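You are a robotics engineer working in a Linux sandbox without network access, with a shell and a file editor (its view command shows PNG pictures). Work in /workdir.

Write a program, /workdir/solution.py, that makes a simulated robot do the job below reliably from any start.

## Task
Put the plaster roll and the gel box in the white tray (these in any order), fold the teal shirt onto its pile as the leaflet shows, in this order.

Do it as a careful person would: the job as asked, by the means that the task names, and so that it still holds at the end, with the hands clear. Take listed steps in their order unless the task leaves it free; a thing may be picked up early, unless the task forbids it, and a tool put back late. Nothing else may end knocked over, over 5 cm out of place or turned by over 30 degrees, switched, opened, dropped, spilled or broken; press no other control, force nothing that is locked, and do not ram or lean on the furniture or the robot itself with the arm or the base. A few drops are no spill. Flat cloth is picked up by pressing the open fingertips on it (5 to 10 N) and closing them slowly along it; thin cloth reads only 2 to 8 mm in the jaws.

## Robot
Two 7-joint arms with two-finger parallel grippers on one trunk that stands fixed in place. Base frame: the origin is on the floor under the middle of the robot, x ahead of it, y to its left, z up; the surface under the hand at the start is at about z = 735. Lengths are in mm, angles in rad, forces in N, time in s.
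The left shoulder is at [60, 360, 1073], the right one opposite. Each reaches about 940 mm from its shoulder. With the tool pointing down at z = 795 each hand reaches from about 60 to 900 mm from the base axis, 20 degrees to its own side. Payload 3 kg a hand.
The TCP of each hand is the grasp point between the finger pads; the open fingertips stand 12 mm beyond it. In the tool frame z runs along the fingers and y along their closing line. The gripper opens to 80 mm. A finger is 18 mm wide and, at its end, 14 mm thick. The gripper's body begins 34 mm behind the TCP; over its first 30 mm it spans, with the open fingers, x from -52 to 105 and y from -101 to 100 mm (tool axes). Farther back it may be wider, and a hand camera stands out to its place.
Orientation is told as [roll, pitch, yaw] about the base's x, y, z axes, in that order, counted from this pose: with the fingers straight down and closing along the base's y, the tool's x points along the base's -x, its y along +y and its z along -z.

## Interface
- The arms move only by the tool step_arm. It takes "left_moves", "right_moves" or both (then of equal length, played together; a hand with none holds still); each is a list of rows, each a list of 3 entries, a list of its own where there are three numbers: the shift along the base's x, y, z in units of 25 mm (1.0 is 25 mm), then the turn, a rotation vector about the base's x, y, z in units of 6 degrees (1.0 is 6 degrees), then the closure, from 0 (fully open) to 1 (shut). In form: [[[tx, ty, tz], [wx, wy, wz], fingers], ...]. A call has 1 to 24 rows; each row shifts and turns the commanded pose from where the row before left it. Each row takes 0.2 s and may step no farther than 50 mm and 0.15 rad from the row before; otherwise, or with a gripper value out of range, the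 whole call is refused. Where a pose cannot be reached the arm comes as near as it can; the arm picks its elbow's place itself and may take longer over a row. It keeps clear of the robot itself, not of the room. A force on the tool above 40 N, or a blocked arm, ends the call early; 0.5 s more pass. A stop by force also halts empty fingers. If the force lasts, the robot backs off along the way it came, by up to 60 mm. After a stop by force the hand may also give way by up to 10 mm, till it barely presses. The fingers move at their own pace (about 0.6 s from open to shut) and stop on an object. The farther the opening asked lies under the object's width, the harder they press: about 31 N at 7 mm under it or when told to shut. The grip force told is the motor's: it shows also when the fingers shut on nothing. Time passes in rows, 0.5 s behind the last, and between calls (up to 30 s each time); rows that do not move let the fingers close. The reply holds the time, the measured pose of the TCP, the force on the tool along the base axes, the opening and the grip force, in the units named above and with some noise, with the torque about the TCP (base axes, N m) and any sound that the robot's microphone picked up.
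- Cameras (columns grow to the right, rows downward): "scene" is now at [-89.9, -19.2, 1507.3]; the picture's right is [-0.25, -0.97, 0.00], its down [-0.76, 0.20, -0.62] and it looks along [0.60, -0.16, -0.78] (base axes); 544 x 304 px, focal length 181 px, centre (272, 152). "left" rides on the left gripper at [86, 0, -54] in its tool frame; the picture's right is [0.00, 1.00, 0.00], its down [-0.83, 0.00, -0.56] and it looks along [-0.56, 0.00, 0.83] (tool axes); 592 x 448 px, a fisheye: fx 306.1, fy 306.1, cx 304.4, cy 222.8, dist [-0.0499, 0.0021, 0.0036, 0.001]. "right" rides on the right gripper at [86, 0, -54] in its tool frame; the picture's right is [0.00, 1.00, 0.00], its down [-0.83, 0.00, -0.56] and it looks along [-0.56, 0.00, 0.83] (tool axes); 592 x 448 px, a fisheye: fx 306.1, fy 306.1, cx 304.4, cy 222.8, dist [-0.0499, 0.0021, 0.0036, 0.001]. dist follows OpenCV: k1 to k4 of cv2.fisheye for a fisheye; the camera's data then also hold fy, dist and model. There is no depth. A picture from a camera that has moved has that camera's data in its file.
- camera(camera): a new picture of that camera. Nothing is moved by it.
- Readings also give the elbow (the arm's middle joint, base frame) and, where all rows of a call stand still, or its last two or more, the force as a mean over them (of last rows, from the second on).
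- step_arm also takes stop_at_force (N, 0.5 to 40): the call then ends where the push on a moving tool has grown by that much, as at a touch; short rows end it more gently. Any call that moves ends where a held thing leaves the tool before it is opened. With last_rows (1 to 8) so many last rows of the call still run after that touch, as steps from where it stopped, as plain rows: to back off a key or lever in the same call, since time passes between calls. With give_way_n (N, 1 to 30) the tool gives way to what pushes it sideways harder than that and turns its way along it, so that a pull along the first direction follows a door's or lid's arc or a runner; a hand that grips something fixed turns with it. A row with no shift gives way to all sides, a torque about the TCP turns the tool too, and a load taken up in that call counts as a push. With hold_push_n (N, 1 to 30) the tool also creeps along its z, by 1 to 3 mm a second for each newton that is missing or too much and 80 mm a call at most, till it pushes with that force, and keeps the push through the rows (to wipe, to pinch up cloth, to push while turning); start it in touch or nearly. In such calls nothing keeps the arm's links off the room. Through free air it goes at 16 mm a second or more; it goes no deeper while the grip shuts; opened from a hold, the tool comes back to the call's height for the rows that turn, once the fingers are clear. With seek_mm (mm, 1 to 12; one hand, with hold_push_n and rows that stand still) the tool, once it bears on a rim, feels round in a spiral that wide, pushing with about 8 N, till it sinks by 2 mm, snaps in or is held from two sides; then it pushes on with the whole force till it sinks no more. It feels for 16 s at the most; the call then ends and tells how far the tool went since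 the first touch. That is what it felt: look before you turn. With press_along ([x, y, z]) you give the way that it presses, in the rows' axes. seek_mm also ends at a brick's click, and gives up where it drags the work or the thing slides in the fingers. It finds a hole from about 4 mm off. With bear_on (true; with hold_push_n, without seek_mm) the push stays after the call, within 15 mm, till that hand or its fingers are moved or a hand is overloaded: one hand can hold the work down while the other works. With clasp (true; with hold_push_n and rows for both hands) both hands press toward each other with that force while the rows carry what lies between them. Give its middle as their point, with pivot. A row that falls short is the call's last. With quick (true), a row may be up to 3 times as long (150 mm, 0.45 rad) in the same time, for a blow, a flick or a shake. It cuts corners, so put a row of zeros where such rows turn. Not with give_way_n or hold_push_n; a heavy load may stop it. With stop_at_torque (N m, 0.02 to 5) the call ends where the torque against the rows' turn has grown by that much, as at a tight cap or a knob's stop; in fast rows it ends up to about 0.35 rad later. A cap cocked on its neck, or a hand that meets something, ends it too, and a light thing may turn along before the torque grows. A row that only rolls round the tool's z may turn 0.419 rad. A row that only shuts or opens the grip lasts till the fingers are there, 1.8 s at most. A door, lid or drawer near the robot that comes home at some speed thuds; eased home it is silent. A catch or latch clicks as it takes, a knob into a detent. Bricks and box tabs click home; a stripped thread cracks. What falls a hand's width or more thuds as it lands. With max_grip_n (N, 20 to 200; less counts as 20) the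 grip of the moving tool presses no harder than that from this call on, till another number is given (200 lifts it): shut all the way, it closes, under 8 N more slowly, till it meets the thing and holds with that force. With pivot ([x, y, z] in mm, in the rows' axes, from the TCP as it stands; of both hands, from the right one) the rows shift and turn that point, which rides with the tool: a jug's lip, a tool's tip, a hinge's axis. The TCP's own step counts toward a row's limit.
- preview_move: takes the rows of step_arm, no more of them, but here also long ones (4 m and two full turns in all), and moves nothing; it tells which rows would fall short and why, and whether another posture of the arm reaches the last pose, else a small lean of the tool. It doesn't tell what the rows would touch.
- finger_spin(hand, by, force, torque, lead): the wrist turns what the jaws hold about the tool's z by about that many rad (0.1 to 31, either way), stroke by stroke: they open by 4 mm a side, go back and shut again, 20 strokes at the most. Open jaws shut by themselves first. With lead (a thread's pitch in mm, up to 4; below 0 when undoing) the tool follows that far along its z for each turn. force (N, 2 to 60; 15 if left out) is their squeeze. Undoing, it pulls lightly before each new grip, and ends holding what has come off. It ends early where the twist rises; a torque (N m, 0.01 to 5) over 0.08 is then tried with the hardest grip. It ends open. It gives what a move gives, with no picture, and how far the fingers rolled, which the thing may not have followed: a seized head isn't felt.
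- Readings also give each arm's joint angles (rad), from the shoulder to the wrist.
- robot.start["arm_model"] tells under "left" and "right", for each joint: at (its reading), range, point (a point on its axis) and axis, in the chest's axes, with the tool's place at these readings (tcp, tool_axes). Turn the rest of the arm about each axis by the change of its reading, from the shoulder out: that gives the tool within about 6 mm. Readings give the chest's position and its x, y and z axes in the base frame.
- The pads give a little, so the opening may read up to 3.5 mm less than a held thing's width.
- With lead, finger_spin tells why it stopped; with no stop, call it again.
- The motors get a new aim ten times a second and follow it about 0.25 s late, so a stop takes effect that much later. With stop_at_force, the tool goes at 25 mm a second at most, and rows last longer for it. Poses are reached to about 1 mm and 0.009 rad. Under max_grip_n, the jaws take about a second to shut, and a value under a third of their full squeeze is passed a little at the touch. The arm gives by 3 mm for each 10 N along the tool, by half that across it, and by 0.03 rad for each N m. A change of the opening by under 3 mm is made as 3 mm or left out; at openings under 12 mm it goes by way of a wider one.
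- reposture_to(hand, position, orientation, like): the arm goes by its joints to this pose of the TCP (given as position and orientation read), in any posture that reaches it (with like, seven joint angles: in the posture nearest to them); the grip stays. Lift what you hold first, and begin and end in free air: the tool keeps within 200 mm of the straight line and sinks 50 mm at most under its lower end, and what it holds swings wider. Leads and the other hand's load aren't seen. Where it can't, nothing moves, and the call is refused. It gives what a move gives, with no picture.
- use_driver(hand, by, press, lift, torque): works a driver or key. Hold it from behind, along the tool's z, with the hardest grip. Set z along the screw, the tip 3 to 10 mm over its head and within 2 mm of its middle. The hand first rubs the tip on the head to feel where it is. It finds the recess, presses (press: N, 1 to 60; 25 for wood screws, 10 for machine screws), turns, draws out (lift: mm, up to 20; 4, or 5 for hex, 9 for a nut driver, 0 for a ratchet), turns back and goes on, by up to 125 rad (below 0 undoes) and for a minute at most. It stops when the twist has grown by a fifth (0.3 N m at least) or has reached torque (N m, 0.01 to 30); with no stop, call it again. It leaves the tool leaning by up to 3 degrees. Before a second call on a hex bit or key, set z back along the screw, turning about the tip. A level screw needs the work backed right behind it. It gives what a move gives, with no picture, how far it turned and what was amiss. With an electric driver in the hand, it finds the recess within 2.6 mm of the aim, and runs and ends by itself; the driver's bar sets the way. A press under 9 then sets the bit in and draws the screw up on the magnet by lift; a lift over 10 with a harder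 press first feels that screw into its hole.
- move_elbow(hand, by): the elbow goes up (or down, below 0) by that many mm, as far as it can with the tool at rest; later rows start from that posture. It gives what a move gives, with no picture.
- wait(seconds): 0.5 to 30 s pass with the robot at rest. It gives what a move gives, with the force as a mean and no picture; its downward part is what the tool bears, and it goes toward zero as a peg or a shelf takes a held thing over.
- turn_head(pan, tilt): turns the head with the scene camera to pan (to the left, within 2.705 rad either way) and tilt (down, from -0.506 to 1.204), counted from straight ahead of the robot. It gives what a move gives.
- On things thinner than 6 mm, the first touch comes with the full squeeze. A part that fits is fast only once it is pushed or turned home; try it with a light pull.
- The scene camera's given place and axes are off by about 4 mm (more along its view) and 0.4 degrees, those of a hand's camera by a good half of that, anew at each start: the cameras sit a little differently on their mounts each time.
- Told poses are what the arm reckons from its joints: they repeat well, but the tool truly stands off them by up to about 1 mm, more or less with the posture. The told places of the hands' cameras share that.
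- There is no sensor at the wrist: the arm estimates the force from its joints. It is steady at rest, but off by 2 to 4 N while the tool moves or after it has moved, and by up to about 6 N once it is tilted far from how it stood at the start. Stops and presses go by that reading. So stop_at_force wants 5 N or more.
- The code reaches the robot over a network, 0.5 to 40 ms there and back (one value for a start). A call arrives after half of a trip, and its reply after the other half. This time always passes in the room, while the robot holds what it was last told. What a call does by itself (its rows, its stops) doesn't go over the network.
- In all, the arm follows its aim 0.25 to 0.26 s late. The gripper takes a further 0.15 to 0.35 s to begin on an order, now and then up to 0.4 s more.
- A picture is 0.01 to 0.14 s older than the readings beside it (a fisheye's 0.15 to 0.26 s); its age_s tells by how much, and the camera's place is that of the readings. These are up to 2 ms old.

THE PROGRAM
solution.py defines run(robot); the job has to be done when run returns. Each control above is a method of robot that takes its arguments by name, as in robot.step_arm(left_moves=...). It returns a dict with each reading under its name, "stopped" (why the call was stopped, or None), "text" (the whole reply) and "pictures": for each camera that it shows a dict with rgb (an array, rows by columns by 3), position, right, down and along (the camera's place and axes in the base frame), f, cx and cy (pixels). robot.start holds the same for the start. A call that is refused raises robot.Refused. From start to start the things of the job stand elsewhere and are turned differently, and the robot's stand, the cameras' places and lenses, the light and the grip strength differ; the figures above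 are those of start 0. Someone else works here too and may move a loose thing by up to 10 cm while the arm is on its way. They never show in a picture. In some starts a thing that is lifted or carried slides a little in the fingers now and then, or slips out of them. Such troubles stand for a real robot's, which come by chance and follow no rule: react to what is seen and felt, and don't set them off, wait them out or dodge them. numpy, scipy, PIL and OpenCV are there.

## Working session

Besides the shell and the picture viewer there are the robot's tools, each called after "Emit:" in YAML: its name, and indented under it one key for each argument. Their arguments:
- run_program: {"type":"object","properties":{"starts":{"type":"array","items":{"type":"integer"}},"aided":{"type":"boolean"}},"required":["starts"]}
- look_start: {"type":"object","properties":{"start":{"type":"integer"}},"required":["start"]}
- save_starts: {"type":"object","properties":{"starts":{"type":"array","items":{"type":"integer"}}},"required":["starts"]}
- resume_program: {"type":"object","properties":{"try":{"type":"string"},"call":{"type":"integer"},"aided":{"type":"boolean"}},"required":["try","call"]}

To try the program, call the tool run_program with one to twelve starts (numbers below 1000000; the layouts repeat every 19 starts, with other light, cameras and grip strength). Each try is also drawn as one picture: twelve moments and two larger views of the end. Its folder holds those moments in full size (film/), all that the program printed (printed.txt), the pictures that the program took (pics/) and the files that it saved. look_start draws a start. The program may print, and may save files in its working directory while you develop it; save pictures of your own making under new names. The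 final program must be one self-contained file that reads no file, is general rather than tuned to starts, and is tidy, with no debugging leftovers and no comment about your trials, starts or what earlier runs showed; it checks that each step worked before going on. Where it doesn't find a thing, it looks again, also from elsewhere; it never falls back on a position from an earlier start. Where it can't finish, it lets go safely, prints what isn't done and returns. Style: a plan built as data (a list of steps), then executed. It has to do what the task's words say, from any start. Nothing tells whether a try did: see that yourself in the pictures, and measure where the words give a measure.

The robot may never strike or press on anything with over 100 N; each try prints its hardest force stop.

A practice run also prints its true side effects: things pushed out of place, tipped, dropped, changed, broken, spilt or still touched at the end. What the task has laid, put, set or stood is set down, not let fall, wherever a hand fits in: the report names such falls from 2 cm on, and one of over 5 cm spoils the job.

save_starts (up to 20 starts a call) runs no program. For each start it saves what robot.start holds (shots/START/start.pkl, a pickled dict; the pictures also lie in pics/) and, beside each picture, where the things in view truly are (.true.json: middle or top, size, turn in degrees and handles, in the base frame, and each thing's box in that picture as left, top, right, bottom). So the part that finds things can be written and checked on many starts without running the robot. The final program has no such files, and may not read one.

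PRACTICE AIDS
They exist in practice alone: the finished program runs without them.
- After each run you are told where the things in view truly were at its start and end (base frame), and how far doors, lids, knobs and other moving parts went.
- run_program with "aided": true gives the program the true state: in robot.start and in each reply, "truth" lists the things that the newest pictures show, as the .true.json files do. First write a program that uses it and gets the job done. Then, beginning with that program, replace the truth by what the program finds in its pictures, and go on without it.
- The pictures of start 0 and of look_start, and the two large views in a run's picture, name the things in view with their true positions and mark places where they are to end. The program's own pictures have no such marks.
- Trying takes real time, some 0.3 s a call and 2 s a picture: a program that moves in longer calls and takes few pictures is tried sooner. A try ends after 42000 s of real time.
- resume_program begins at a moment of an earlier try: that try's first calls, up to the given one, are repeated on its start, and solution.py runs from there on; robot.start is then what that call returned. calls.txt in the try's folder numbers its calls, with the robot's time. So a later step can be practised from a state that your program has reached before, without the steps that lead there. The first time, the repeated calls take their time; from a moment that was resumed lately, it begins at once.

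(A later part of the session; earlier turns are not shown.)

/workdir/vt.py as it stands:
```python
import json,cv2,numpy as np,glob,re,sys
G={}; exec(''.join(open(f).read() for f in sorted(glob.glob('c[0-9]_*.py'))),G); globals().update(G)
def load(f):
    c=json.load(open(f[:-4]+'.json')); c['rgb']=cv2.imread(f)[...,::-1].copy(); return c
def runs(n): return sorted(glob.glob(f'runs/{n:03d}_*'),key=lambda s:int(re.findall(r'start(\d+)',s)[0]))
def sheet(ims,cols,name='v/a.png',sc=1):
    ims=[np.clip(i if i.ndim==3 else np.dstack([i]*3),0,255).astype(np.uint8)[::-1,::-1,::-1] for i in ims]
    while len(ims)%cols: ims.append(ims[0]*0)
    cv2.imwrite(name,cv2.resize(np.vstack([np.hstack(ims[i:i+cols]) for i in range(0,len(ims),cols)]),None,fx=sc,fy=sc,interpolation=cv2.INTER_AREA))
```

Emit:
run_program:
  starts: [437,438,439,441,442,445,446,447,450,453,454,455]

```text
start 437: the program ran to its end; ended at 210 s after 110 calls; force stops 0; side effects: none; picture: runs/047_start437/film.png
truly, at the start (base frame, mm): plaster roll middle [738.0, 117.0, 747.0], turned 5.0 degrees; shirt tray top [575.0, 210.0, 739.0], turned -83.0 degrees; gel box middle [467.0, 51.0, 748.0], turned -35.0 degrees; teal shirt middle [661.0, -200.0, 737.0], its own corners (two of the hem, then the upper outer ends) [[430.0, -367.0, 737.0], [430.0, -34.0, 737.0], [776.0, 52.0, 738.0], [776.0, -452.0, 738.0]], the middle of its top edge [864.0, -200.0, 737.0], 100% lying open; white tray middle [575.0, 210.0, 750.0], turned -83.0 degrees; red tape gun middle [589.0, 404.0, 764.0], turned 10.0 degrees
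truly, at the end (base frame, mm): plaster roll middle [612.0, 213.0, 751.0], turned 9.0 degrees; shirt tray top [575.0, 210.0, 739.0], turned -83.0 degrees; gel box middle [544.0, 206.0, 752.0], turned -83.0 degrees; teal shirt middle [577.0, -562.0, 789.0], its own corners (two of the hem, then the upper outer ends) [[666.0, -545.0, 780.0], [658.0, -609.0, 781.0], [599.0, -498.0, 794.0], [595.0, -621.0, 788.0]], the middle of its top edge [704.0, -571.0, 778.0], 27% lying open; folded teal shirt middle [596.0, -560.0, 766.0], turned -97.0 degrees; folded teal shirt middle [594.0, -574.0, 745.0], turned -99.0 degrees; red tape gun middle [589.0, 404.0, 764.0], turned 10.0 degrees; white tray middle [575.0, 210.0, 750.0], turned -83.0 degrees; leaflet middle [884.0, -737.0, 868.0], turned -101.0 degrees; brown carton right bottom flap middle [473.0, 610.0, 739.0], turned to -0.0 degrees (shut 90.0, open 0.0); brown carton right wall middle [555.0, 610.0, 739.0], turned to 2.0 degrees (shut 90.0, open 0.0); brown carton back bottom flap middle [469.0, 640.0, 746.0], turned to 0.0 degrees (shut 90.0, open 0.0); brown carton back wall middle [555.0, 640.0, 746.0], turned to 178.0 degrees (shut 90.0, open 0.0)
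truly, parts that move: brown carton right wall turns from 90 (shut) to 0 (open) degrees: 2 at the start, 2 to 2 on the way, 2 at the end; brown carton back top flap turns from 90 (shut) to 0 (open) degrees: 0 at the start, 0 to 0 on the way, 0 at the end; brown carton back wall turns from 90 (shut) to 0 (open) degrees: 178 at the start, 178 to 178 on the way, 178 at the end; brown carton back bottom flap turns from 90 (shut) to 0 (open) degrees: 0 at the start, 0 to 0 on the way, 0 at the end; brown carton right bottom flap turns from 90 (shut) to 0 (open) degrees: -0 at the start, -0 to -0 on the way, -0 at the end
The roll and the box are in the tray, and the shirt lies folded on its pile.

start 438: the program ran to its end; ended at 229 s after 117 calls; force stops 0; side effects: none; picture: runs/047_start438/film.png
truly, at the start (base frame, mm): plaster roll middle [553.0, -22.0, 747.0], turned -94.0 degrees; shirt tray top [586.0, 109.0, 739.0], turned -88.0 degrees; gel box middle [543.0, -94.0, 748.0], turned 16.0 degrees; teal shirt middle [661.0, -300.0, 737.0], its own corners (two of the hem, then the upper outer ends) [[429.0, -467.0, 737.0], [430.0, -134.0, 737.0], [776.0, -48.0, 738.0], [776.0, -553.0, 738.0]], the middle of its top edge [864.0, -300.0, 737.0], 100% lying open; white tray middle [586.0, 109.0, 750.0], turned -88.0 degrees; red tape gun middle [589.0, 304.0, 764.0], turned 10.0 degrees; folded teal shirt middle [556.0, -722.0, 766.0], turned -77.0 degrees; folded teal shirt middle [558.0, -724.0, 745.0], turned -80.0 degrees
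truly, at the end (base frame, mm): plaster roll middle [624.0, 108.0, 751.0], turned -53.0 degrees; shirt tray top [586.0, 109.0, 739.0], turned -88.0 degrees; gel box middle [553.0, 107.0, 752.0], turned -89.0 degrees; teal shirt middle [539.0, -728.0, 789.0], its own corners (two of the hem, then the upper outer ends) [[617.0, -676.0, 779.0], [629.0, -781.0, 780.0], [555.0, -667.0, 792.0], [571.0, -790.0, 792.0]], the middle of its top edge [668.0, -692.0, 778.0], 28% lying open; folded teal shirt middle [556.0, -722.0, 766.0], turned -77.0 degrees; folded teal shirt middle [558.0, -724.0, 745.0], turned -80.0 degrees; red tape gun middle [589.0, 304.0, 764.0], turned 10.0 degrees; brown carton right bottom flap middle [473.0, 510.0, 739.0], turned to -0.0 degrees (shut 90.0, open 0.0); leaflet middle [867.0, -818.0, 868.0], turned -99.0 degrees; brown carton back bottom flap middle [469.0, 540.0, 746.0], turned to 0.0 degrees (shut 90.0, open 0.0); brown carton right wall middle [555.0, 510.0, 739.0], turned to 2.0 degrees (shut 90.0, open 0.0); brown carton back wall middle [555.0, 540.0, 746.0], turned to 178.0 degrees (shut 90.0, open 0.0); white tray middle [586.0, 109.0, 750.0], turned -88.0 degrees; brown carton right top flap middle [638.0, 510.0, 739.0], turned to -0.0 degrees (shut 90.0, open 0.0); brown carton back top flap middle [641.0, 540.0, 746.0], turned to 0.0 degrees (shut 90.0, open 0.0)
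truly, parts that move: brown carton back top flap turns from 90 (shut) to 0 (open) degrees: 0 at the start, 0 to 0 on the way, 0 at the end; brown carton back wall turns from 90 (shut) to 0 (open) degrees: 178 at the start, 178 to 178 on the way, 178 at the end; brown carton right wall turns from 90 (shut) to 0 (open) degrees: 2 at the start, 2 to 2 on the way, 2 at the end; brown carton right bottom flap turns from 90 (shut) to 0 (open) degrees: -0 at the start, -0 to -0 on the way, -0 at the end; brown carton back bottom flap turns from 90 (shut) to 0 (open) degrees: 0 at the start, 0 to 0 on the way, 0 at the end; brown carton right top flap turns from 90 (shut) to 0 (open) degrees: -0 at the start, -0 to -0 on the way, -0 at the end
The roll and the box are in the tray, and the shirt lies folded on its pile.

start 439: the program ran to its end; ended at 232 s after 109 calls; force stops 0; side effects: none; picture: runs/047_start439/film.png
truly, at the start (base frame, mm): plaster roll middle [379.0, 72.0, 747.0], turned -92.0 degrees; shirt tray top [488.0, 260.0, 739.0], turned -86.0 degrees; gel box middle [526.0, 75.0, 748.0], turned 27.0 degrees; teal shirt middle [611.0, -150.0, 737.0], its own corners (two of the hem, then the upper outer ends) [[379.0, -317.0, 737.0], [380.0, 16.0, 737.0], [726.0, 102.0, 738.0], [726.0, -403.0, 738.0]], the middle of its top edge [814.0, -150.0, 737.0], 100% lying open; red tape gun middle [539.0, 454.0, 764.0], turned 10.0 degrees; white tray middle [488.0, 260.0, 750.0], turned -86.0 degrees; brown carton right top flap middle [588.0, 660.0, 739.0], turned to -0.0 degrees (shut 90.0, open 0.0); brown carton right wall middle [505.0, 660.0, 739.0], turned to 2.0 degrees (shut 90.0, open 0.0); brown carton back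 top flap middle [591.0, 690.0, 746.0], turned to 0.0 degrees (shut 90.0, open 0.0); folded teal shirt middle [530.0, -563.0, 766.0], turned -100.0 degrees; brown carton back wall middle [505.0, 690.0, 746.0], turned to 178.0 degrees (shut 90.0, open 0.0); brown carton right bottom flap middle [423.0, 660.0, 739.0], turned to -0.0 degrees (shut 90.0, open 0.0); folded teal shirt middle [527.0, -575.0, 745.0], turned -103.0 degrees
truly, at the end (base frame, mm): plaster roll middle [527.0, 258.0, 751.0], turned -86.0 degrees; shirt tray top [488.0, 260.0, 739.0], turned -86.0 degrees; gel box middle [460.0, 255.0, 752.0], turned -86.0 degrees; teal shirt middle [503.0, -552.0, 788.0], its own corners (two of the hem, then the upper outer ends) [[604.0, -530.0, 780.0], [576.0, -592.0, 783.0], [536.0, -499.0, 793.0], [522.0, -615.0, 786.0]], the middle of its top edge [630.0, -569.0, 778.0], 28% lying open; folded teal shirt middle [530.0, -563.0, 766.0], turned -100.0 degrees; folded teal shirt middle [527.0, -575.0, 745.0], turned -103.0 degrees; white tray middle [488.0, 260.0, 750.0], turned -86.0 degrees; red tape gun middle [539.0, 454.0, 764.0], turned 10.0 degrees; leaflet middle [830.0, -647.0, 868.0], turned -103.0 degrees; brown carton right bottom flap middle [423.0, 660.0, 739.0], turned to -0.0 degrees (shut 90.0, open 0.0); brown carton right wall middle [505.0, 660.0, 739.0], turned to 2.0 degrees (shut 90.0, open 0.0)
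truly, parts that move: brown carton right top flap turns from 90 (shut) to 0 (open) degrees: -0 at the start, -0 to -0 on the way, -0 at the end; brown carton right wall turns from 90 (shut) to 0 (open) degrees: 2 at the start, 2 to 2 on the way, 2 at the end; brown carton back top flap turns from 90 (shut) to 0 (open) degrees: 0 at the start, 0 to 0 on the way, 0 at the end; brown carton back wall turns from 90 (shut) to 0 (open) degrees: 178 at the start, 178 to 178 on the way, 178 at the end; brown carton right bottom flap turns from 90 (shut) to 0 (open) degrees: -0 at the start, -0 to -0 on the way, -0 at the end; brown carton back bottom flap turns from 90 (shut) to 0 (open) degrees: 0 at the start, 0 to 0 on the way, 0 at the end
The roll and the box are in the tray, and the shirt lies folded on its pile.

start 441: the program ran to its end; ended at 207 s after 111 calls; force stops 0; side effects: none; picture: runs/047_start441/film.png
truly, at the start (base frame, mm): plaster roll middle [493.0, 25.0, 747.0], turned -103.0 degrees; shirt tray top [590.0, 201.0, 739.0], turned -119.0 degrees; gel box middle [577.0, 31.0, 748.0], turned 0.0 degrees; teal shirt middle [661.0, -200.0, 737.0], its own corners (two of the hem, then the upper outer ends) [[430.0, -367.0, 737.0], [430.0, -34.0, 737.0], [776.0, 52.0, 738.0], [776.0, -452.0, 738.0]], the middle of its top edge [864.0, -200.0, 737.0], 100% lying open; white tray middle [590.0, 201.0, 750.0], turned -119.0 degrees; red tape gun middle [589.0, 404.0, 764.0], turned 10.0 degrees; folded teal shirt middle [558.0, -556.0, 766.0], turned -88.0 degrees; folded teal shirt middle [558.0, -564.0, 745.0], turned -90.0 degrees
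truly, at the end (base frame, mm): plaster roll middle [623.0, 181.0, 751.0], turned -132.0 degrees; shirt tray top [590.0, 201.0, 739.0], turned -119.0 degrees; gel box middle [566.0, 215.0, 752.0], turned -120.0 degrees; teal shirt middle [544.0, -557.0, 790.0], its own corners (two of the hem, then the upper outer ends) [[639.0, -527.0, 781.0], [623.0, -609.0, 779.0], [585.0, -528.0, 802.0], [571.0, -612.0, 792.0]], the middle of its top edge [670.0, -548.0, 778.0], 28% lying open; folded teal shirt middle [558.0, -556.0, 766.0], turned -88.0 degrees; folded teal shirt middle [558.0, -564.0, 745.0], turned -90.0 degrees; red tape gun middle [589.0, 404.0, 764.0], turned 10.0 degrees; white tray middle [590.0, 201.0, 750.0], turned -119.0 degrees; leaflet middle [863.0, -701.0, 868.0], turned -106.0 degrees; brown carton right bottom flap middle [473.0, 610.0, 739.0], turned to -0.0 degrees (shut 90.0, open 0.0); brown carton right wall middle [555.0, 610.0, 739.0], turned to 2.0 degrees (shut 90.0, open 0.0); brown carton back bottom flap middle [469.0, 640.0, 746.0], turned to 0.0 degrees (shut 90.0, open 0.0); brown carton back wall middle [555.0, 640.0, 746.0], turned to 178.0 degrees (shut 90.0, open 0.0)
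truly, parts that move: brown carton right top flap turns from 90 (shut) to 0 (open) degrees: -0 at the start, -0 to -0 on the way, -0 at the end; brown carton right wall turns from 90 (shut) to 0 (open) degrees: 2 at the start, 2 to 2 on the way, 2 at the end; brown carton back wall turns from 90 (shut) to 0 (open) degrees: 178 at the start, 178 to 178 on the way, 178 at the end; brown carton back top flap turns from 90 (shut) to 0 (open) degrees: 0 at the start, 0 to 0 on the way, 0 at the end; brown carton back bottom flap turns from 90 (shut) to 0 (open) degrees: 0 at the start, 0 to 0 on the way, 0 at the end; brown carton right bottom flap turns from 90 (shut) to 0 (open) degrees: -0 at the start, -0 to -0 on the way, -0 at the end
The roll and the box are in the tray, and the shirt lies folded on its pile.

start 442: the program ran to its end; ended at 240 s after 121 calls; force stops 0; side effects: none; picture: runs/047_start442/film.png
truly, at the start (base frame, mm): plaster roll middle [537.0, 46.0, 747.0], turned -126.0 degrees; shirt tray top [546.0, 180.0, 739.0], turned -86.0 degrees; gel box middle [766.0, 127.0, 748.0], turned -107.0 degrees; teal shirt middle [711.0, -200.0, 737.0], its own corners (two of the hem, then the upper outer ends) [[480.0, -367.0, 737.0], [480.0, -34.0, 737.0], [826.0, 52.0, 738.0], [826.0, -452.0, 738.0]], the middle of its top edge [914.0, -200.0, 737.0], 100% lying open; white tray middle [546.0, 180.0, 750.0], turned -86.0 degrees; red tape gun middle [639.0, 404.0, 764.0], turned 10.0 degrees; folded teal shirt middle [639.0, -604.0, 766.0], turned -118.0 degrees; folded teal shirt middle [632.0, -606.0, 745.0], turned -120.0 degrees
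truly, at the end (base frame, mm): plaster roll middle [584.0, 182.0, 751.0], turned -122.0 degrees; shirt tray top [546.0, 180.0, 739.0], turned -86.0 degrees; gel box middle [515.0, 176.0, 752.0], turned -86.0 degrees; teal shirt middle [620.0, -595.0, 788.0], its own corners (two of the hem, then the upper outer ends) [[723.0, -599.0, 785.0], [677.0, -664.0, 779.0], [672.0, -587.0, 789.0], [609.0, -655.0, 787.0]], the middle of its top edge [733.0, -654.0, 778.0], 28% lying open; folded teal shirt middle [639.0, -604.0, 766.0], turned -118.0 degrees; folded teal shirt middle [632.0, -606.0, 745.0], turned -120.0 degrees; white tray middle [546.0, 180.0, 750.0], turned -86.0 degrees; leaflet middle [948.0, -719.0, 868.0], turned -101.0 degrees; red tape gun middle [639.0, 404.0, 764.0], turned 10.0 degrees; brown carton right bottom flap middle [523.0, 610.0, 739.0], turned to -0.0 degrees (shut 90.0, open 0.0); brown carton back bottom flap middle [519.0, 640.0, 746.0], turned to 0.0 degrees (shut 90.0, open 0.0); brown carton right wall middle [605.0, 610.0, 739.0], turned to 2.0 degrees (shut 90.0, open 0.0)
truly, parts that move: brown carton right wall turns from 90 (shut) to 0 (open) degrees: 2 at the start, 2 to 2 on the way, 2 at the end; brown carton right top flap turns from 90 (shut) to 0 (open) degrees: -0 at the start, -0 to -0 on the way, -0 at the end; brown carton back top flap turns from 90 (shut) to 0 (open) degrees: 0 at the start, 0 to 0 on the way, 0 at the end; brown carton right bottom flap turns from 90 (shut) to 0 (open) degrees: -0 at the start, -0 to -0 on the way, -0 at the end; brown carton back bottom flap turns from 90 (shut) to 0 (open) degrees: 0 at the start, 0 to 0 on the way, 0 at the end
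The roll and the box are in the tray, and the shirt lies folded on its pile.

start 445: the program ran to its end; ended at 226 s after 121 calls; force stops 0; side effects: none; picture: runs/047_start445/film.png
truly, at the start (base frame, mm): plaster roll middle [389.0, -2.0, 747.0], turned -107.0 degrees; shirt tray top [466.0, 133.0, 739.0], turned -75.0 degrees; gel box middle [484.0, 6.0, 748.0], turned -7.0 degrees; teal shirt middle [611.0, -250.0, 737.0], its own corners (two of the hem, then the upper outer ends) [[379.0, -417.0, 737.0], [380.0, -84.0, 737.0], [726.0, 2.0, 738.0], [726.0, -503.0, 738.0]], the middle of its top edge [814.0, -250.0, 737.0], 100% lying open; red tape gun middle [539.0, 354.0, 764.0], turned 10.0 degrees; white tray middle [466.0, 133.0, 750.0], turned -75.0 degrees; folded teal shirt middle [500.0, -582.0, 766.0], turned -95.0 degrees; folded teal shirt middle [498.0, -595.0, 745.0], turned -97.0 degrees; brown carton right top flap middle [588.0, 560.0, 739.0], turned to -0.0 degrees (shut 90.0, open 0.0); brown carton right wall middle [505.0, 560.0, 739.0], turned to 2.0 degrees (shut 90.0, open 0.0); brown carton back top flap middle [591.0, 590.0, 746.0], turned to 0.0 degrees (shut 90.0, open 0.0)
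truly, at the end (base frame, mm): plaster roll middle [502.0, 141.0, 751.0], turned -135.0 degrees; shirt tray top [466.0, 133.0, 739.0], turned -75.0 degrees; gel box middle [435.0, 122.0, 752.0], turned -75.0 degrees; teal shirt middle [475.0, -587.0, 789.0], its own corners (two of the hem, then the upper outer ends) [[566.0, -561.0, 783.0], [543.0, -639.0, 780.0], [516.0, -541.0, 802.0], [508.0, -633.0, 790.0]], the middle of its top edge [608.0, -588.0, 778.0], 28% lying open; folded teal shirt middle [501.0, -582.0, 766.0], turned -95.0 degrees; folded teal shirt middle [498.0, -595.0, 745.0], turned -97.0 degrees; red tape gun middle [539.0, 354.0, 764.0], turned 10.0 degrees; white tray middle [466.0, 133.0, 750.0], turned -75.0 degrees; leaflet middle [793.0, -755.0, 868.0], turned -102.0 degrees; brown carton right bottom flap middle [423.0, 560.0, 739.0], turned to -0.0 degrees (shut 90.0, open 0.0); brown carton right wall middle [505.0, 560.0, 739.0], turned to 2.0 degrees (shut 90.0, open 0.0); brown carton back bottom flap middle [419.0, 590.0, 746.0], turned to 0.0 degrees (shut 90.0, open 0.0); brown carton back wall middle [505.0, 590.0, 746.0], turned to 178.0 degrees (shut 90.0, open 0.0); brown carton right top flap middle [588.0, 560.0, 739.0], turned to -0.0 degrees (shut 90.0, open 0.0); brown carton back top flap middle [591.0, 590.0, 746.0], turned to 0.0 degrees (shut 90.0, open 0.0)
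truly, parts that move: brown carton right top flap turns from 90 (shut) to 0 (open) degrees: -0 at the start, -0 to -0 on the way, -0 at the end; brown carton right wall turns from 90 (shut) to 0 (open) degrees: 2 at the start, 2 to 2 on the way, 2 at the end; brown carton back top flap turns from 90 (shut) to 0 (open) degrees: 0 at the start, 0 to 0 on the way, 0 at the end; brown carton right bottom flap turns from 90 (shut) to 0 (open) degrees: -0 at the start, -0 to -0 on the way, -0 at the end; brown carton back wall turns from 90 (shut) to 0 (open) degrees: 178 at the start, 178 to 178 on the way, 178 at the end; brown carton back bottom flap turns from 90 (shut) to 0 (open) degrees: 0 at the start, 0 to 0 on the way, 0 at the end
The roll and the box are in the tray, and the shirt lies folded on its pile.

start 446: the program ran to its end; ended at 214 s after 110 calls; force stops 0; side effects: none; picture: runs/047_start446/film.png
truly, at the start (base frame, mm): plaster roll middle [577.0, -14.0, 747.0], turned -118.0 degrees; shirt tray top [521.0, 129.0, 739.0], turned -94.0 degrees; gel box middle [621.0, -92.0, 748.0], turned 0.0 degrees; teal shirt middle [661.0, -300.0, 737.0], its own corners (two of the hem, then the upper outer ends) [[429.0, -467.0, 737.0], [430.0, -134.0, 737.0], [776.0, -48.0, 738.0], [776.0, -553.0, 738.0]], the middle of its top edge [864.0, -300.0, 737.0], 100% lying open; red tape gun middle [589.0, 304.0, 764.0], turned 10.0 degrees; white tray middle [521.0, 129.0, 750.0], turned -94.0 degrees; brown carton right top flap middle [638.0, 510.0, 739.0], turned to -0.0 degrees (shut 90.0, open 0.0); brown carton right wall middle [555.0, 510.0, 739.0], turned to 2.0 degrees (shut 90.0, open 0.0); brown carton back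 top flap middle [641.0, 540.0, 746.0], turned to 0.0 degrees (shut 90.0, open 0.0); brown carton right bottom flap middle [473.0, 510.0, 739.0], turned to -0.0 degrees (shut 90.0, open 0.0); brown carton back wall middle [555.0, 540.0, 746.0], turned to 178.0 degrees (shut 90.0, open 0.0)
truly, at the end (base frame, mm): plaster roll middle [560.0, 129.0, 751.0], turned -124.0 degrees; shirt tray top [521.0, 129.0, 739.0], turned -94.0 degrees; gel box middle [491.0, 133.0, 752.0], turned -94.0 degrees; teal shirt middle [532.0, -691.0, 789.0], its own corners (two of the hem, then the upper outer ends) [[612.0, -641.0, 781.0], [621.0, -714.0, 780.0], [549.0, -667.0, 787.0], [571.0, -735.0, 793.0]], the middle of its top edge [657.0, -667.0, 778.0], 28% lying open; folded teal shirt middle [550.0, -680.0, 766.0], turned -81.0 degrees; folded teal shirt middle [552.0, -683.0, 745.0], turned -84.0 degrees; red tape gun middle [589.0, 304.0, 764.0], turned 10.0 degrees; brown carton right bottom flap middle [473.0, 510.0, 739.0], turned to -0.0 degrees (shut 90.0, open 0.0); brown carton back bottom flap middle [469.0, 540.0, 746.0], turned to 0.0 degrees (shut 90.0, open 0.0); white tray middle [521.0, 129.0, 750.0], turned -94.0 degrees; brown carton right wall middle [555.0, 510.0, 739.0], turned to 2.0 degrees (shut 90.0, open 0.0); brown carton back wall middle [555.0, 540.0, 746.0], turned to 178.0 degrees (shut 90.0, open 0.0); leaflet middle [897.0, -804.0, 868.0], turned -104.0 degrees; brown carton right top flap middle [638.0, 510.0, 739.0], turned to -0.0 degrees (shut 90.0, open 0.0); brown carton back top flap middle [641.0, 540.0, 746.0], turned to 0.0 degrees (shut 90.0, open 0.0)
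truly, parts that move: brown carton right top flap turns from 90 (shut) to 0 (open) degrees: -0 at the start, -0 to -0 on the way, -0 at the end; brown carton right wall turns from 90 (shut) to 0 (open) degrees: 2 at the start, 2 to 2 on the way, 2 at the end; brown carton back top flap turns from 90 (shut) to 0 (open) degrees: 0 at the start, 0 to 0 on the way, 0 at the end; brown carton right bottom flap turns from 90 (shut) to 0 (open) degrees: -0 at the start, -0 to -0 on the way, -0 at the end; brown carton back wall turns from 90 (shut) to 0 (open) degrees: 178 at the start, 178 to 178 on the way, 178 at the end; brown carton back bottom flap turns from 90 (shut) to 0 (open) degrees: 0 at the start, 0 to 0 on the way, 0 at the end
The roll and the box are in the tray, and the shirt lies folded on its pile.

start 447: the program ran to its end; ended at 201 s after 108 calls; force stops 0; side effects: none; picture: runs/047_start447/film.png
truly, at the start (base frame, mm): plaster roll middle [433.0, 81.0, 747.0], turned -117.0 degrees; shirt tray top [604.0, 189.0, 739.0], turned -62.0 degrees; gel box middle [540.0, 7.0, 748.0], turned -1.0 degrees; teal shirt middle [661.0, -200.0, 737.0], its own corners (two of the hem, then the upper outer ends) [[429.0, -367.0, 737.0], [430.0, -34.0, 737.0], [776.0, 52.0, 738.0], [776.0, -453.0, 738.0]], the middle of its top edge [864.0, -200.0, 737.0], 100% lying open; white tray middle [604.0, 189.0, 750.0], turned -62.0 degrees; red tape gun middle [589.0, 404.0, 764.0], turned 10.0 degrees; folded teal shirt middle [552.0, -592.0, 766.0], turned -95.0 degrees; folded teal shirt middle [549.0, -605.0, 745.0], turned -98.0 degrees
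truly, at the end (base frame, mm): plaster roll middle [637.0, 210.0, 751.0], turned -91.0 degrees; shirt tray top [604.0, 189.0, 739.0], turned -62.0 degrees; gel box middle [573.0, 175.0, 752.0], turned -63.0 degrees; teal shirt middle [537.0, -589.0, 789.0], its own corners (two of the hem, then the upper outer ends) [[633.0, -574.0, 781.0], [619.0, -647.0, 781.0], [569.0, -539.0, 793.0], [552.0, -659.0, 787.0]], the middle of its top edge [663.0, -595.0, 778.0], 27% lying open; folded teal shirt middle [552.0, -592.0, 766.0], turned -95.0 degrees; folded teal shirt middle [549.0, -605.0, 745.0], turned -98.0 degrees; red tape gun middle [589.0, 404.0, 764.0], turned 10.0 degrees; white tray middle [604.0, 189.0, 750.0], turned -62.0 degrees; leaflet middle [889.0, -742.0, 868.0], turned -109.0 degrees; brown carton right bottom flap middle [473.0, 610.0, 739.0], turned to -0.0 degrees (shut 90.0, open 0.0); brown carton right wall middle [555.0, 610.0, 739.0], turned to 2.0 degrees (shut 90.0, open 0.0); brown carton back bottom flap middle [469.0, 640.0, 746.0], turned to 0.0 degrees (shut 90.0, open 0.0); brown carton back wall middle [555.0, 640.0, 746.0], turned to 178.0 degrees (shut 90.0, open 0.0)
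truly, parts that move: brown carton right top flap turns from 90 (shut) to 0 (open) degrees: -0 at the start, -0 to -0 on the way, -0 at the end; brown carton right wall turns from 90 (shut) to 0 (open) degrees: 2 at the start, 2 to 2 on the way, 2 at the end; brown carton back top flap turns from 90 (shut) to 0 (open) degrees: 0 at the start, 0 to 0 on the way, 0 at the end; brown carton right bottom flap turns from 90 (shut) to 0 (open) degrees: -0 at the start, -0 to -0 on the way, -0 at the end; brown carton back wall turns from 90 (shut) to 0 (open) degrees: 178 at the start, 178 to 178 on the way, 178 at the end; brown carton back bottom flap turns from 90 (shut) to 0 (open) degrees: 0 at the start, 0 to 0 on the way, 0 at the end
The roll and the box are in the tray, and the shirt lies folded on its pile.

start 450: the program ran to its end; ended at 226 s after 116 calls; force stops 0; side effects: none; picture: runs/047_start450/film.png
truly, at the start (base frame, mm): plaster roll middle [391.0, 203.0, 747.0], turned -87.0 degrees; shirt tray top [445.0, 320.0, 739.0], turned -94.0 degrees; gel box middle [498.0, 169.0, 748.0], turned -9.0 degrees; teal shirt middle [611.0, -100.0, 737.0], its own corners (two of the hem, then the upper outer ends) [[380.0, -267.0, 737.0], [380.0, 66.0, 737.0], [726.0, 152.0, 738.0], [726.0, -352.0, 738.0]], the middle of its top edge [814.0, -100.0, 737.0], 100% lying open; red tape gun middle [539.0, 504.0, 764.0], turned 10.0 degrees; white tray middle [445.0, 320.0, 750.0], turned -94.0 degrees; brown carton right wall middle [505.0, 710.0, 739.0], turned to 2.0 degrees (shut 90.0, open 0.0); brown carton right top flap middle [587.0, 710.0, 739.0], turned to -0.0 degrees (shut 90.0, open 0.0); brown carton right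 bottom flap middle [423.0, 710.0, 739.0], turned to -0.0 degrees (shut 90.0, open 0.0); brown carton back wall middle [505.0, 740.0, 746.0], turned to 178.0 degrees (shut 90.0, open 0.0); brown carton back top flap middle [591.0, 740.0, 746.0], turned to 0.0 degrees (shut 90.0, open 0.0); brown carton back bottom flap middle [419.0, 740.0, 746.0], turned to 0.0 degrees (shut 90.0, open 0.0)
truly, at the end (base frame, mm): plaster roll middle [484.0, 317.0, 751.0], turned -34.0 degrees; shirt tray top [446.0, 319.0, 739.0], turned -94.0 degrees; gel box middle [413.0, 321.0, 752.0], turned -94.0 degrees; teal shirt middle [492.0, -518.0, 789.0], its own corners (two of the hem, then the upper outer ends) [[579.0, -473.0, 782.0], [582.0, -551.0, 781.0], [520.0, -457.0, 795.0], [517.0, -571.0, 787.0]], the middle of its top edge [616.0, -505.0, 778.0], 28% lying open; folded teal shirt middle [515.0, -518.0, 766.0], turned -86.0 degrees; folded teal shirt middle [517.0, -524.0, 745.0], turned -88.0 degrees; white tray middle [446.0, 319.0, 750.0], turned -94.0 degrees; red tape gun middle [539.0, 504.0, 764.0], turned 10.0 degrees; leaflet middle [828.0, -615.0, 868.0], turned -102.0 degrees
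truly, parts that move: brown carton right wall turns from 90 (shut) to 0 (open) degrees: 2 at the start, 2 to 2 on the way, 2 at the end; brown carton right top flap turns from 90 (shut) to 0 (open) degrees: -0 at the start, -0 to -0 on the way, -0 at the end; brown carton right bottom flap turns from 90 (shut) to 0 (open) degrees: -0 at the start, -0 to -0 on the way, -0 at the end; brown carton back wall turns from 90 (shut) to 0 (open) degrees: 178 at the start, 178 to 178 on the way, 178 at the end; brown carton back top flap turns from 90 (shut) to 0 (open) degrees: 0 at the start, 0 to 0 on the way, 0 at the end; brown carton back bottom flap turns from 90 (shut) to 0 (open) degrees: 0 at the start, 0 to 0 on the way, 0 at the end
The roll and the box are in the tray, and the shirt lies folded on its pile.

start 453: the program ran to its end; ended at 211 s after 111 calls; force stops 0; side effects: none; picture: runs/047_start453/film.png
truly, at the start (base frame, mm): plaster roll middle [383.0, -94.0, 747.0], turned -111.0 degrees; shirt tray top [539.0, 89.0, 739.0], turned -102.0 degrees; gel box middle [485.0, -40.0, 748.0], turned 19.0 degrees; teal shirt middle [611.0, -300.0, 737.0], its own corners (two of the hem, then the upper outer ends) [[379.0, -467.0, 737.0], [380.0, -134.0, 737.0], [726.0, -48.0, 738.0], [726.0, -553.0, 738.0]], the middle of its top edge [814.0, -300.0, 737.0], 100% lying open; white tray middle [539.0, 89.0, 750.0], turned -102.0 degrees; red tape gun middle [539.0, 304.0, 764.0], turned 10.0 degrees; folded teal shirt middle [513.0, -670.0, 766.0], turned -104.0 degrees; folded teal shirt middle [509.0, -680.0, 745.0], turned -106.0 degrees
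truly, at the end (base frame, mm): plaster roll middle [579.0, 83.0, 751.0], turned -124.0 degrees; shirt tray top [539.0, 88.0, 739.0], turned -102.0 degrees; gel box middle [507.0, 96.0, 752.0], turned -101.0 degrees; teal shirt middle [504.0, -665.0, 790.0], its own corners (two of the hem, then the upper outer ends) [[605.0, -677.0, 782.0], [576.0, -747.0, 779.0], [541.0, -605.0, 794.0], [506.0, -731.0, 787.0]], the middle of its top edge [625.0, -682.0, 779.0], 27% lying open; folded teal shirt middle [514.0, -669.0, 766.0], turned -103.0 degrees; folded teal shirt middle [510.0, -680.0, 745.0], turned -105.0 degrees; red tape gun middle [539.0, 304.0, 764.0], turned 10.0 degrees; brown carton right bottom flap middle [423.0, 510.0, 739.0], turned to -0.0 degrees (shut 90.0, open 0.0); brown carton right wall middle [505.0, 510.0, 739.0], turned to 2.0 degrees (shut 90.0, open 0.0); brown carton back bottom flap middle [419.0, 540.0, 746.0], turned to 0.0 degrees (shut 90.0, open 0.0); brown carton back wall middle [505.0, 540.0, 746.0], turned to 178.0 degrees (shut 90.0, open 0.0); brown carton right top flap middle [588.0, 510.0, 739.0], turned to -0.0 degrees (shut 90.0, open 0.0); brown carton back top flap middle [591.0, 540.0, 746.0], turned to 0.0 degrees (shut 90.0, open 0.0); leaflet middle [835.0, -848.0, 868.0], turned -96.0 degrees; white tray middle [539.0, 88.0, 750.0], turned -102.0 degrees
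truly, parts that move: brown carton right top flap turns from 90 (shut) to 0 (open) degrees: -0 at the start, -0 to -0 on the way, -0 at the end; brown carton right wall turns from 90 (shut) to 0 (open) degrees: 2 at the start, 2 to 2 on the way, 2 at the end; brown carton right bottom flap turns from 90 (shut) to 0 (open) degrees: -0 at the start, -0 to -0 on the way, -0 at the end; brown carton back wall turns from 90 (shut) to 0 (open) degrees: 178 at the start, 178 to 178 on the way, 178 at the end; brown carton back bottom flap turns from 90 (shut) to 0 (open) degrees: 0 at the start, 0 to 0 on the way, 0 at the end; brown carton back top flap turns from 90 (shut) to 0 (open) degrees: 0 at the start, 0 to 0 on the way, 0 at the end
The roll and the box are in the tray, and the shirt lies folded on its pile.

start 454: the program ran to its end; ended at 214 s after 111 calls; force stops 0; side effects: none; picture: runs/047_start454/film.png
truly, at the start (base frame, mm): plaster roll middle [392.0, -26.0, 747.0], turned -53.0 degrees; shirt tray top [536.0, 88.0, 739.0], turned -97.0 degrees; gel box middle [488.0, -30.0, 748.0], turned -17.0 degrees; teal shirt middle [611.0, -300.0, 737.0], its own corners (two of the hem, then the upper outer ends) [[379.0, -467.0, 737.0], [380.0, -134.0, 737.0], [726.0, -48.0, 738.0], [726.0, -553.0, 738.0]], the middle of its top edge [814.0, -300.0, 737.0], 100% lying open; white tray middle [536.0, 88.0, 750.0], turned -97.0 degrees; red tape gun middle [539.0, 304.0, 764.0], turned 10.0 degrees; folded teal shirt middle [496.0, -729.0, 766.0], turned -93.0 degrees; folded teal shirt middle [494.0, -741.0, 745.0], turned -96.0 degrees
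truly, at the end (base frame, mm): plaster roll middle [575.0, 83.0, 751.0], turned -60.0 degrees; shirt tray top [536.0, 88.0, 739.0], turned -97.0 degrees; gel box middle [508.0, 95.0, 752.0], turned -98.0 degrees; teal shirt middle [476.0, -732.0, 789.0], its own corners (two of the hem, then the upper outer ends) [[560.0, -728.0, 781.0], [547.0, -780.0, 780.0], [517.0, -678.0, 792.0], [488.0, -785.0, 785.0]], the middle of its top edge [603.0, -726.0, 778.0], 28% lying open; folded teal shirt middle [496.0, -729.0, 766.0], turned -93.0 degrees; folded teal shirt middle [494.0, -741.0, 745.0], turned -96.0 degrees; red tape gun middle [539.0, 304.0, 764.0], turned 10.0 degrees; brown carton right bottom flap middle [423.0, 510.0, 739.0], turned to -0.0 degrees (shut 90.0, open 0.0); brown carton right wall middle [505.0, 510.0, 739.0], turned to 2.0 degrees (shut 90.0, open 0.0); brown carton back bottom flap middle [419.0, 540.0, 746.0], turned to 0.0 degrees (shut 90.0, open 0.0); brown carton back wall middle [505.0, 540.0, 746.0], turned to 178.0 degrees (shut 90.0, open 0.0); leaflet middle [810.0, -861.0, 868.0], turned -101.0 degrees; brown carton right top flap middle [588.0, 510.0, 739.0], turned to -0.0 degrees (shut 90.0, open 0.0); brown carton back top flap middle [591.0, 540.0, 746.0], turned to 0.0 degrees (shut 90.0, open 0.0); white tray middle [536.0, 88.0, 750.0], turned -97.0 degrees
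truly, parts that move: brown carton right top flap turns from 90 (shut) to 0 (open) degrees: -0 at the start, -0 to -0 on the way, -0 at the end; brown carton right wall turns from 90 (shut) to 0 (open) degrees: 2 at the start, 2 to 2 on the way, 2 at the end; brown carton back wall turns from 90 (shut) to 0 (open) degrees: 178 at the start, 178 to 178 on the way, 178 at the end; brown carton right bottom flap turns from 90 (shut) to 0 (open) degrees: -0 at the start, -0 to -0 on the way, -0 at the end; brown carton back bottom flap turns from 90 (shut) to 0 (open) degrees: 0 at the start, 0 to 0 on the way, 0 at the end; brown carton back top flap turns from 90 (shut) to 0 (open) degrees: 0 at the start, 0 to 0 on the way, 0 at the end
The roll and the box are in the tray, and the shirt lies folded on its pile.

start 455: the program ran to its end; ended at 229 s after 110 calls; force stops 0; side effects: none; picture: runs/047_start455/film.png
truly, at the start (base frame, mm): plaster roll middle [550.0, 55.0, 747.0], turned -92.0 degrees; shirt tray top [594.0, 188.0, 739.0], turned -63.0 degrees; gel box middle [648.0, 34.0, 748.0], turned 1.0 degrees; teal shirt middle [711.0, -200.0, 737.0], its own corners (two of the hem, then the upper outer ends) [[479.0, -367.0, 737.0], [480.0, -34.0, 737.0], [826.0, 52.0, 738.0], [826.0, -453.0, 738.0]], the middle of its top edge [914.0, -200.0, 737.0], 100% lying open; white tray middle [594.0, 188.0, 750.0], turned -63.0 degrees; red tape gun middle [639.0, 404.0, 764.0], turned 10.0 degrees; brown carton right wall middle [605.0, 610.0, 739.0], turned to 2.0 degrees (shut 90.0, open 0.0); brown carton right bottom flap middle [523.0, 610.0, 739.0], turned to -0.0 degrees (shut 90.0, open 0.0); brown carton right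 top flap middle [688.0, 610.0, 739.0], turned to -0.0 degrees (shut 90.0, open 0.0)
truly, at the end (base frame, mm): plaster roll middle [629.0, 208.0, 751.0], turned -3.0 degrees; shirt tray top [594.0, 188.0, 739.0], turned -63.0 degrees; gel box middle [565.0, 175.0, 752.0], turned -63.0 degrees; teal shirt middle [602.0, -593.0, 789.0], its own corners (two of the hem, then the upper outer ends) [[699.0, -583.0, 780.0], [678.0, -652.0, 780.0], [632.0, -536.0, 794.0], [621.0, -650.0, 787.0]], the middle of its top edge [726.0, -620.0, 778.0], 27% lying open; folded teal shirt middle [620.0, -598.0, 766.0], turned -98.0 degrees; folded teal shirt middle [617.0, -612.0, 745.0], turned -100.0 degrees; white tray middle [594.0, 188.0, 750.0], turned -63.0 degrees; red tape gun middle [639.0, 404.0, 764.0], turned 10.0 degrees; leaflet middle [929.0, -742.0, 868.0], turned -107.0 degrees; brown carton right bottom flap middle [523.0, 610.0, 739.0], turned to -0.0 degrees (shut 90.0, open 0.0); brown carton back bottom flap middle [519.0, 640.0, 746.0], turned to 0.0 degrees (shut 90.0, open 0.0); brown carton right wall middle [605.0, 610.0, 739.0], turned to 2.0 degrees (shut 90.0, open 0.0)
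truly, parts that move: brown carton right wall turns from 90 (shut) to 0 (open) degrees: 2 at the start, 2 to 2 on the way, 2 at the end; brown carton right bottom flap turns from 90 (shut) to 0 (open) degrees: -0 at the start, -0 to -0 on the way, -0 at the end; brown carton right top flap turns from 90 (shut) to 0 (open) degrees: -0 at the start, -0 to -0 on the way, -0 at the end; brown carton back wall turns from 90 (shut) to 0 (open) degrees: 178 at the start, 178 to 178 on the way, 178 at the end; brown carton back top flap turns from 90 (shut) to 0 (open) degrees: 0 at the start, 0 to 0 on the way, 0 at the end; brown carton back bottom flap turns from 90 (shut) to 0 (open) degrees: 0 at the start, 0 to 0 on the way, 0 at the end
The roll and the box are in the tray, and the shirt lies folded on its pile.
```

```bash
cd /workdir; SC=1.3 python3 top2.py 47; for s in 437 438 439 441 442 445 446 447 450 453 454 455; do echo -n "$s: "; awk '{c=substr($4,1,1); if($4=="step_arm")c="s"; if($4=="camera")c="C"; if($4=="reposture_to")c="R"; printf "%s",c}' runs/047_start$s/calls.txt; echo; done
```

```text
start  left right collar fold (edge minus pile edge, outward +)  | width length | max corner | widths at u=-90,0,60
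437 -11 1 -1 3 | 179 231 | w 178 171 167 c -6 -4 0 | paw (array([15, -1]), 0, 795)
438 -4 -4 3 7 | 181 239 | w 181 174 167 c 0 -3 2 | paw (array([19,  7]), -2, 791)
439 1 -10 -6 11 | 180 234 | w 180 173 169 c 6 5 1 | paw (array([6, 9]), -1, 798)
441 5 -8 0 5 | 187 233 | w 183 176 173 c 9 1 4 | paw (array([17, 15]), -3, 806)
442 3 -3 4 7 | 189 240 | w 188 177 171 c 4 -3 -3 | paw (array([16, -2]), -1, 800)
445 -7 6 -2 19 | 188 246 | w 188 179 172 c -7 -6 -1 | paw (array([12,  2]), -1, 800)
446 -11 10 0 6 | 188 236 | w 185 178 172 c -13 -8 -2 | paw (array([ 15, -10]), 1, 801)
447 5 -10 6 0 | 184 235 | w 186 176 169 c 7 4 1 | paw (array([23, 14]), -2, 800)
450 -7 -4 -7 6 | 178 229 | w 179 177 167 c -2 -3 -3 | paw (array([9, 0]), 0, 790)
453 0 -1 4 -11 | 188 222 | w 176 175 179 c 4 1 -5 | paw (array([23, 18]), 1, 794)
454 -5 -5 -1 5 | 179 233 | w 175 172 167 c 1 -2 1 | paw (array([15, 10]), 0, 797)
455 1 -8 -4 5 | 182 230 | w 183 172 164 c 5 -1 -1 | paw (array([13,  2]), -5, 794)
437: ssCsCsCssssssssCsCsCssssssssCsCssCsCsssssssCsCsCsssssssCsCsCsssssssCsCsCsCsCsCsssssCsssssRCsssssssssssssssssCC
438: ssCsCsCssssssssCsCsCssssssCsCssssssssCsCssCsCsssssssCsCsCsssssssCsCsCsssssssCsCsCsCsCsCssssCsssssCsssssssssssssssssCC
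439: ssCsCsCssssssssCsCsCssssssssRCsCssCsCsssssssCsCsCsssssssCsCsCsssssssCsCsCsCsCsssssCsssssRCsssssssssssssssssCC
441: ssCsCsCssssssssCsCsCssssssssRCsCssCsCsssssssCsCsCsssssssCsCsCsssssssCsCsCsCsCsCsssssCsssssRCsssssssssssssssssCC
442: ssCsCsCssssssssCsCsCsssssssCsCssssssssCsCssCsCsssssssCsCsRCsssssssCsCsCsssssssCsCsCsCsCsCsssssCsssssRCsssssssssssssssssCC
445: ssCsCsCsssssssCsCssssssssCsCsCssssssssRCsCssCsCsssssssCsCsCsssssssCsCsCsssssssCsCsCsCsCsCsssssCsssssRCsssssssssssssssssCC
446: ssCsCsCssssssssCsCsCssssssssCsCssCsCsssssssCsCsCsssssssCsCsRCsssssssCsCsCsCsCsCssssCsssssCsssssssssssssssssCC
447: ssCsCsCssssssssCsCsCssssssssCsCssCsCsssssssCsCsRCsssssssCsCsCsssssssCsCsCsCsCsssssCsssssCsssssssssssssssssCC
450: ssCsCsCsCsCsCssssssssCsCsCssssssssRCsCssCsCsssssssCsCsCsssssssCsCsCsssssssCsCsCsCsCsCssssCsssssRCsssssssssssssssssCC
453: ssCsCsCssssssssCsCsCssssssssCsCssCsCsssssssCsCsCsssssssCsCsCsssssssCsCsCsCsCsCsssssCsssssRCsssssssssssssssssCC
454: ssCsCsCssssssssCsCsCssssssssCsCssCsCsssssssCsCsCsssssssCsCsCsssssssCsCsCsCsCsCsssssCsssssRCsssssssssssssssssCC
455: ssCsCsCssssssssCsCsCssssssssCsCssCsCsssssssCsCsCsssssssCsCsCsssssssCsCsCsCsCsCsssssCsssssRCsssssssssssssssssCC
```

View /workdir/v/a.png

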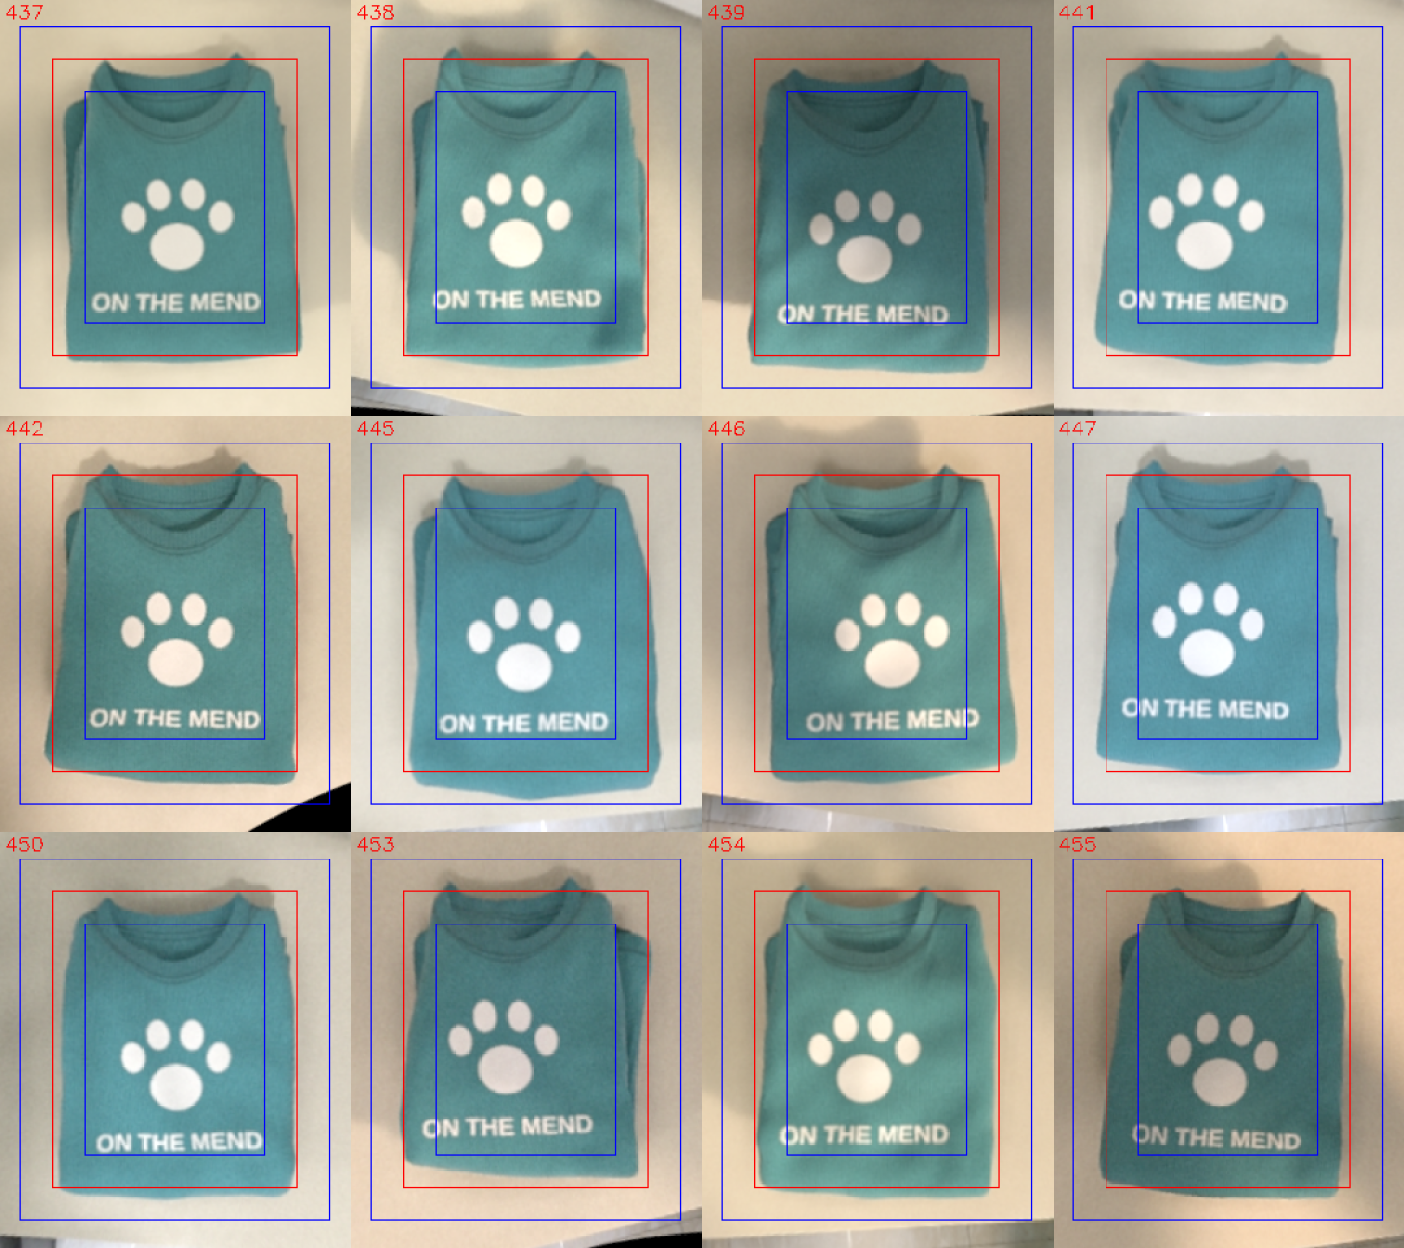

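```bash
cd /workdir; S=453,445,437 C=3 SC=2 python3 top2.py 47 >/dev/null; python3 - <<'E'
import cv2,glob,numpy as np
rows=[]
for s,a in ((438,4),(442,4),(445,2),(450,1)):
    L=sorted(glob.glob(f'runs/047_start{s}/pics/*_left.png'))[a:a+5]
    rows.append(np.hstack([cv2.resize(cv2.imread(f),None,fx=.5,fy=.5,interpolation=cv2.INTER_AREA) for f in L]))
cv2.imwrite('v/b.png',np.vstack(rows))
E
for s in 438 442 445 450; do echo $s; sed -n 1,42p runs/047_start$s/calls.txt | awk '{printf "%s:%s%s ",$1,$2,($4=="camera"?"C":"")}'; echo; done
```

```text
438
1:1.3 2:3.2 3:3.2C 4:5.0 5:5.0C 6:8.6 7:8.6C 8:9.7 9:11.9 10:13.2 11:16.2 12:18.2 13:19.4 14:20.5 15:22.8 16:22.8C 17:25.1 18:25.1C 19:28.6 20:28.6C 21:29.7 22:31.8 23:33.2 24:34.1 25:35.2 26:37.9 27:37.9C 28:41.3 29:41.3C 30:42.3 31:44.5 32:46.2 33:51.0 34:53.4 35:54.5 36:55.7 37:59.6 38:59.6C 39:61.7 40:61.7C 41:64.5 42:67.0 
442
1:1.6 2:3.3 3:3.4C 4:5.2 5:5.3C 6:8.5 7:8.5C 8:9.9 9:12.1 10:13.3 11:15.5 12:17.6 13:19.0 14:20.1 15:22.5 16:22.5C 17:24.7 18:24.8C 19:29.8 20:29.9C 21:31.0 22:33.1 23:34.4 24:37.6 25:39.0 26:39.9 27:43.7 28:43.7C 29:48.8 30:48.8C 31:49.9 32:52.1 33:53.3 34:56.9 35:59.0 36:60.1 37:61.4 38:65.2 39:65.2C 40:67.3 41:67.4C 42:70.4 
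445
1:1.6 2:3.7 3:3.7C 4:5.4 5:5.4C 6:8.8 7:8.8C 8:9.9 9:12.1 10:13.3 11:14.9 12:16.0 13:17.0 14:19.5 15:19.5C 16:23.0 17:23.0C 18:24.1 19:26.2 20:27.4 21:30.0 22:32.3 23:33.4 24:34.5 25:36.6 26:36.6C 27:38.8 28:38.8C 29:42.1 30:42.1C 31:43.2 32:45.3 33:46.5 34:50.3 35:52.6 36:53.7 37:55.0 38:58.6 39:60.4 40:60.4C 41:62.6 42:62.6C 
450
1:2.0 2:4.7 3:4.7C 4:7.2 5:7.2C 6:10.0 7:10.0C 8:13.1 9:13.2C 10:15.6 11:15.7C 12:21.2 13:21.2C 14:23.6 15:25.7 16:27.1 17:30.5 18:32.8 19:33.7 20:34.8 21:37.4 22:37.4C 23:39.6 24:39.7C 25:42.8 26:42.8C 27:44.0 28:46.1 29:47.3 30:51.6 31:53.9 32:54.9 33:56.0 34:59.9 35:61.7 36:61.8C 37:64.1 38:64.2C 39:66.6 40:69.2 41:69.2C 42:72.4 
```

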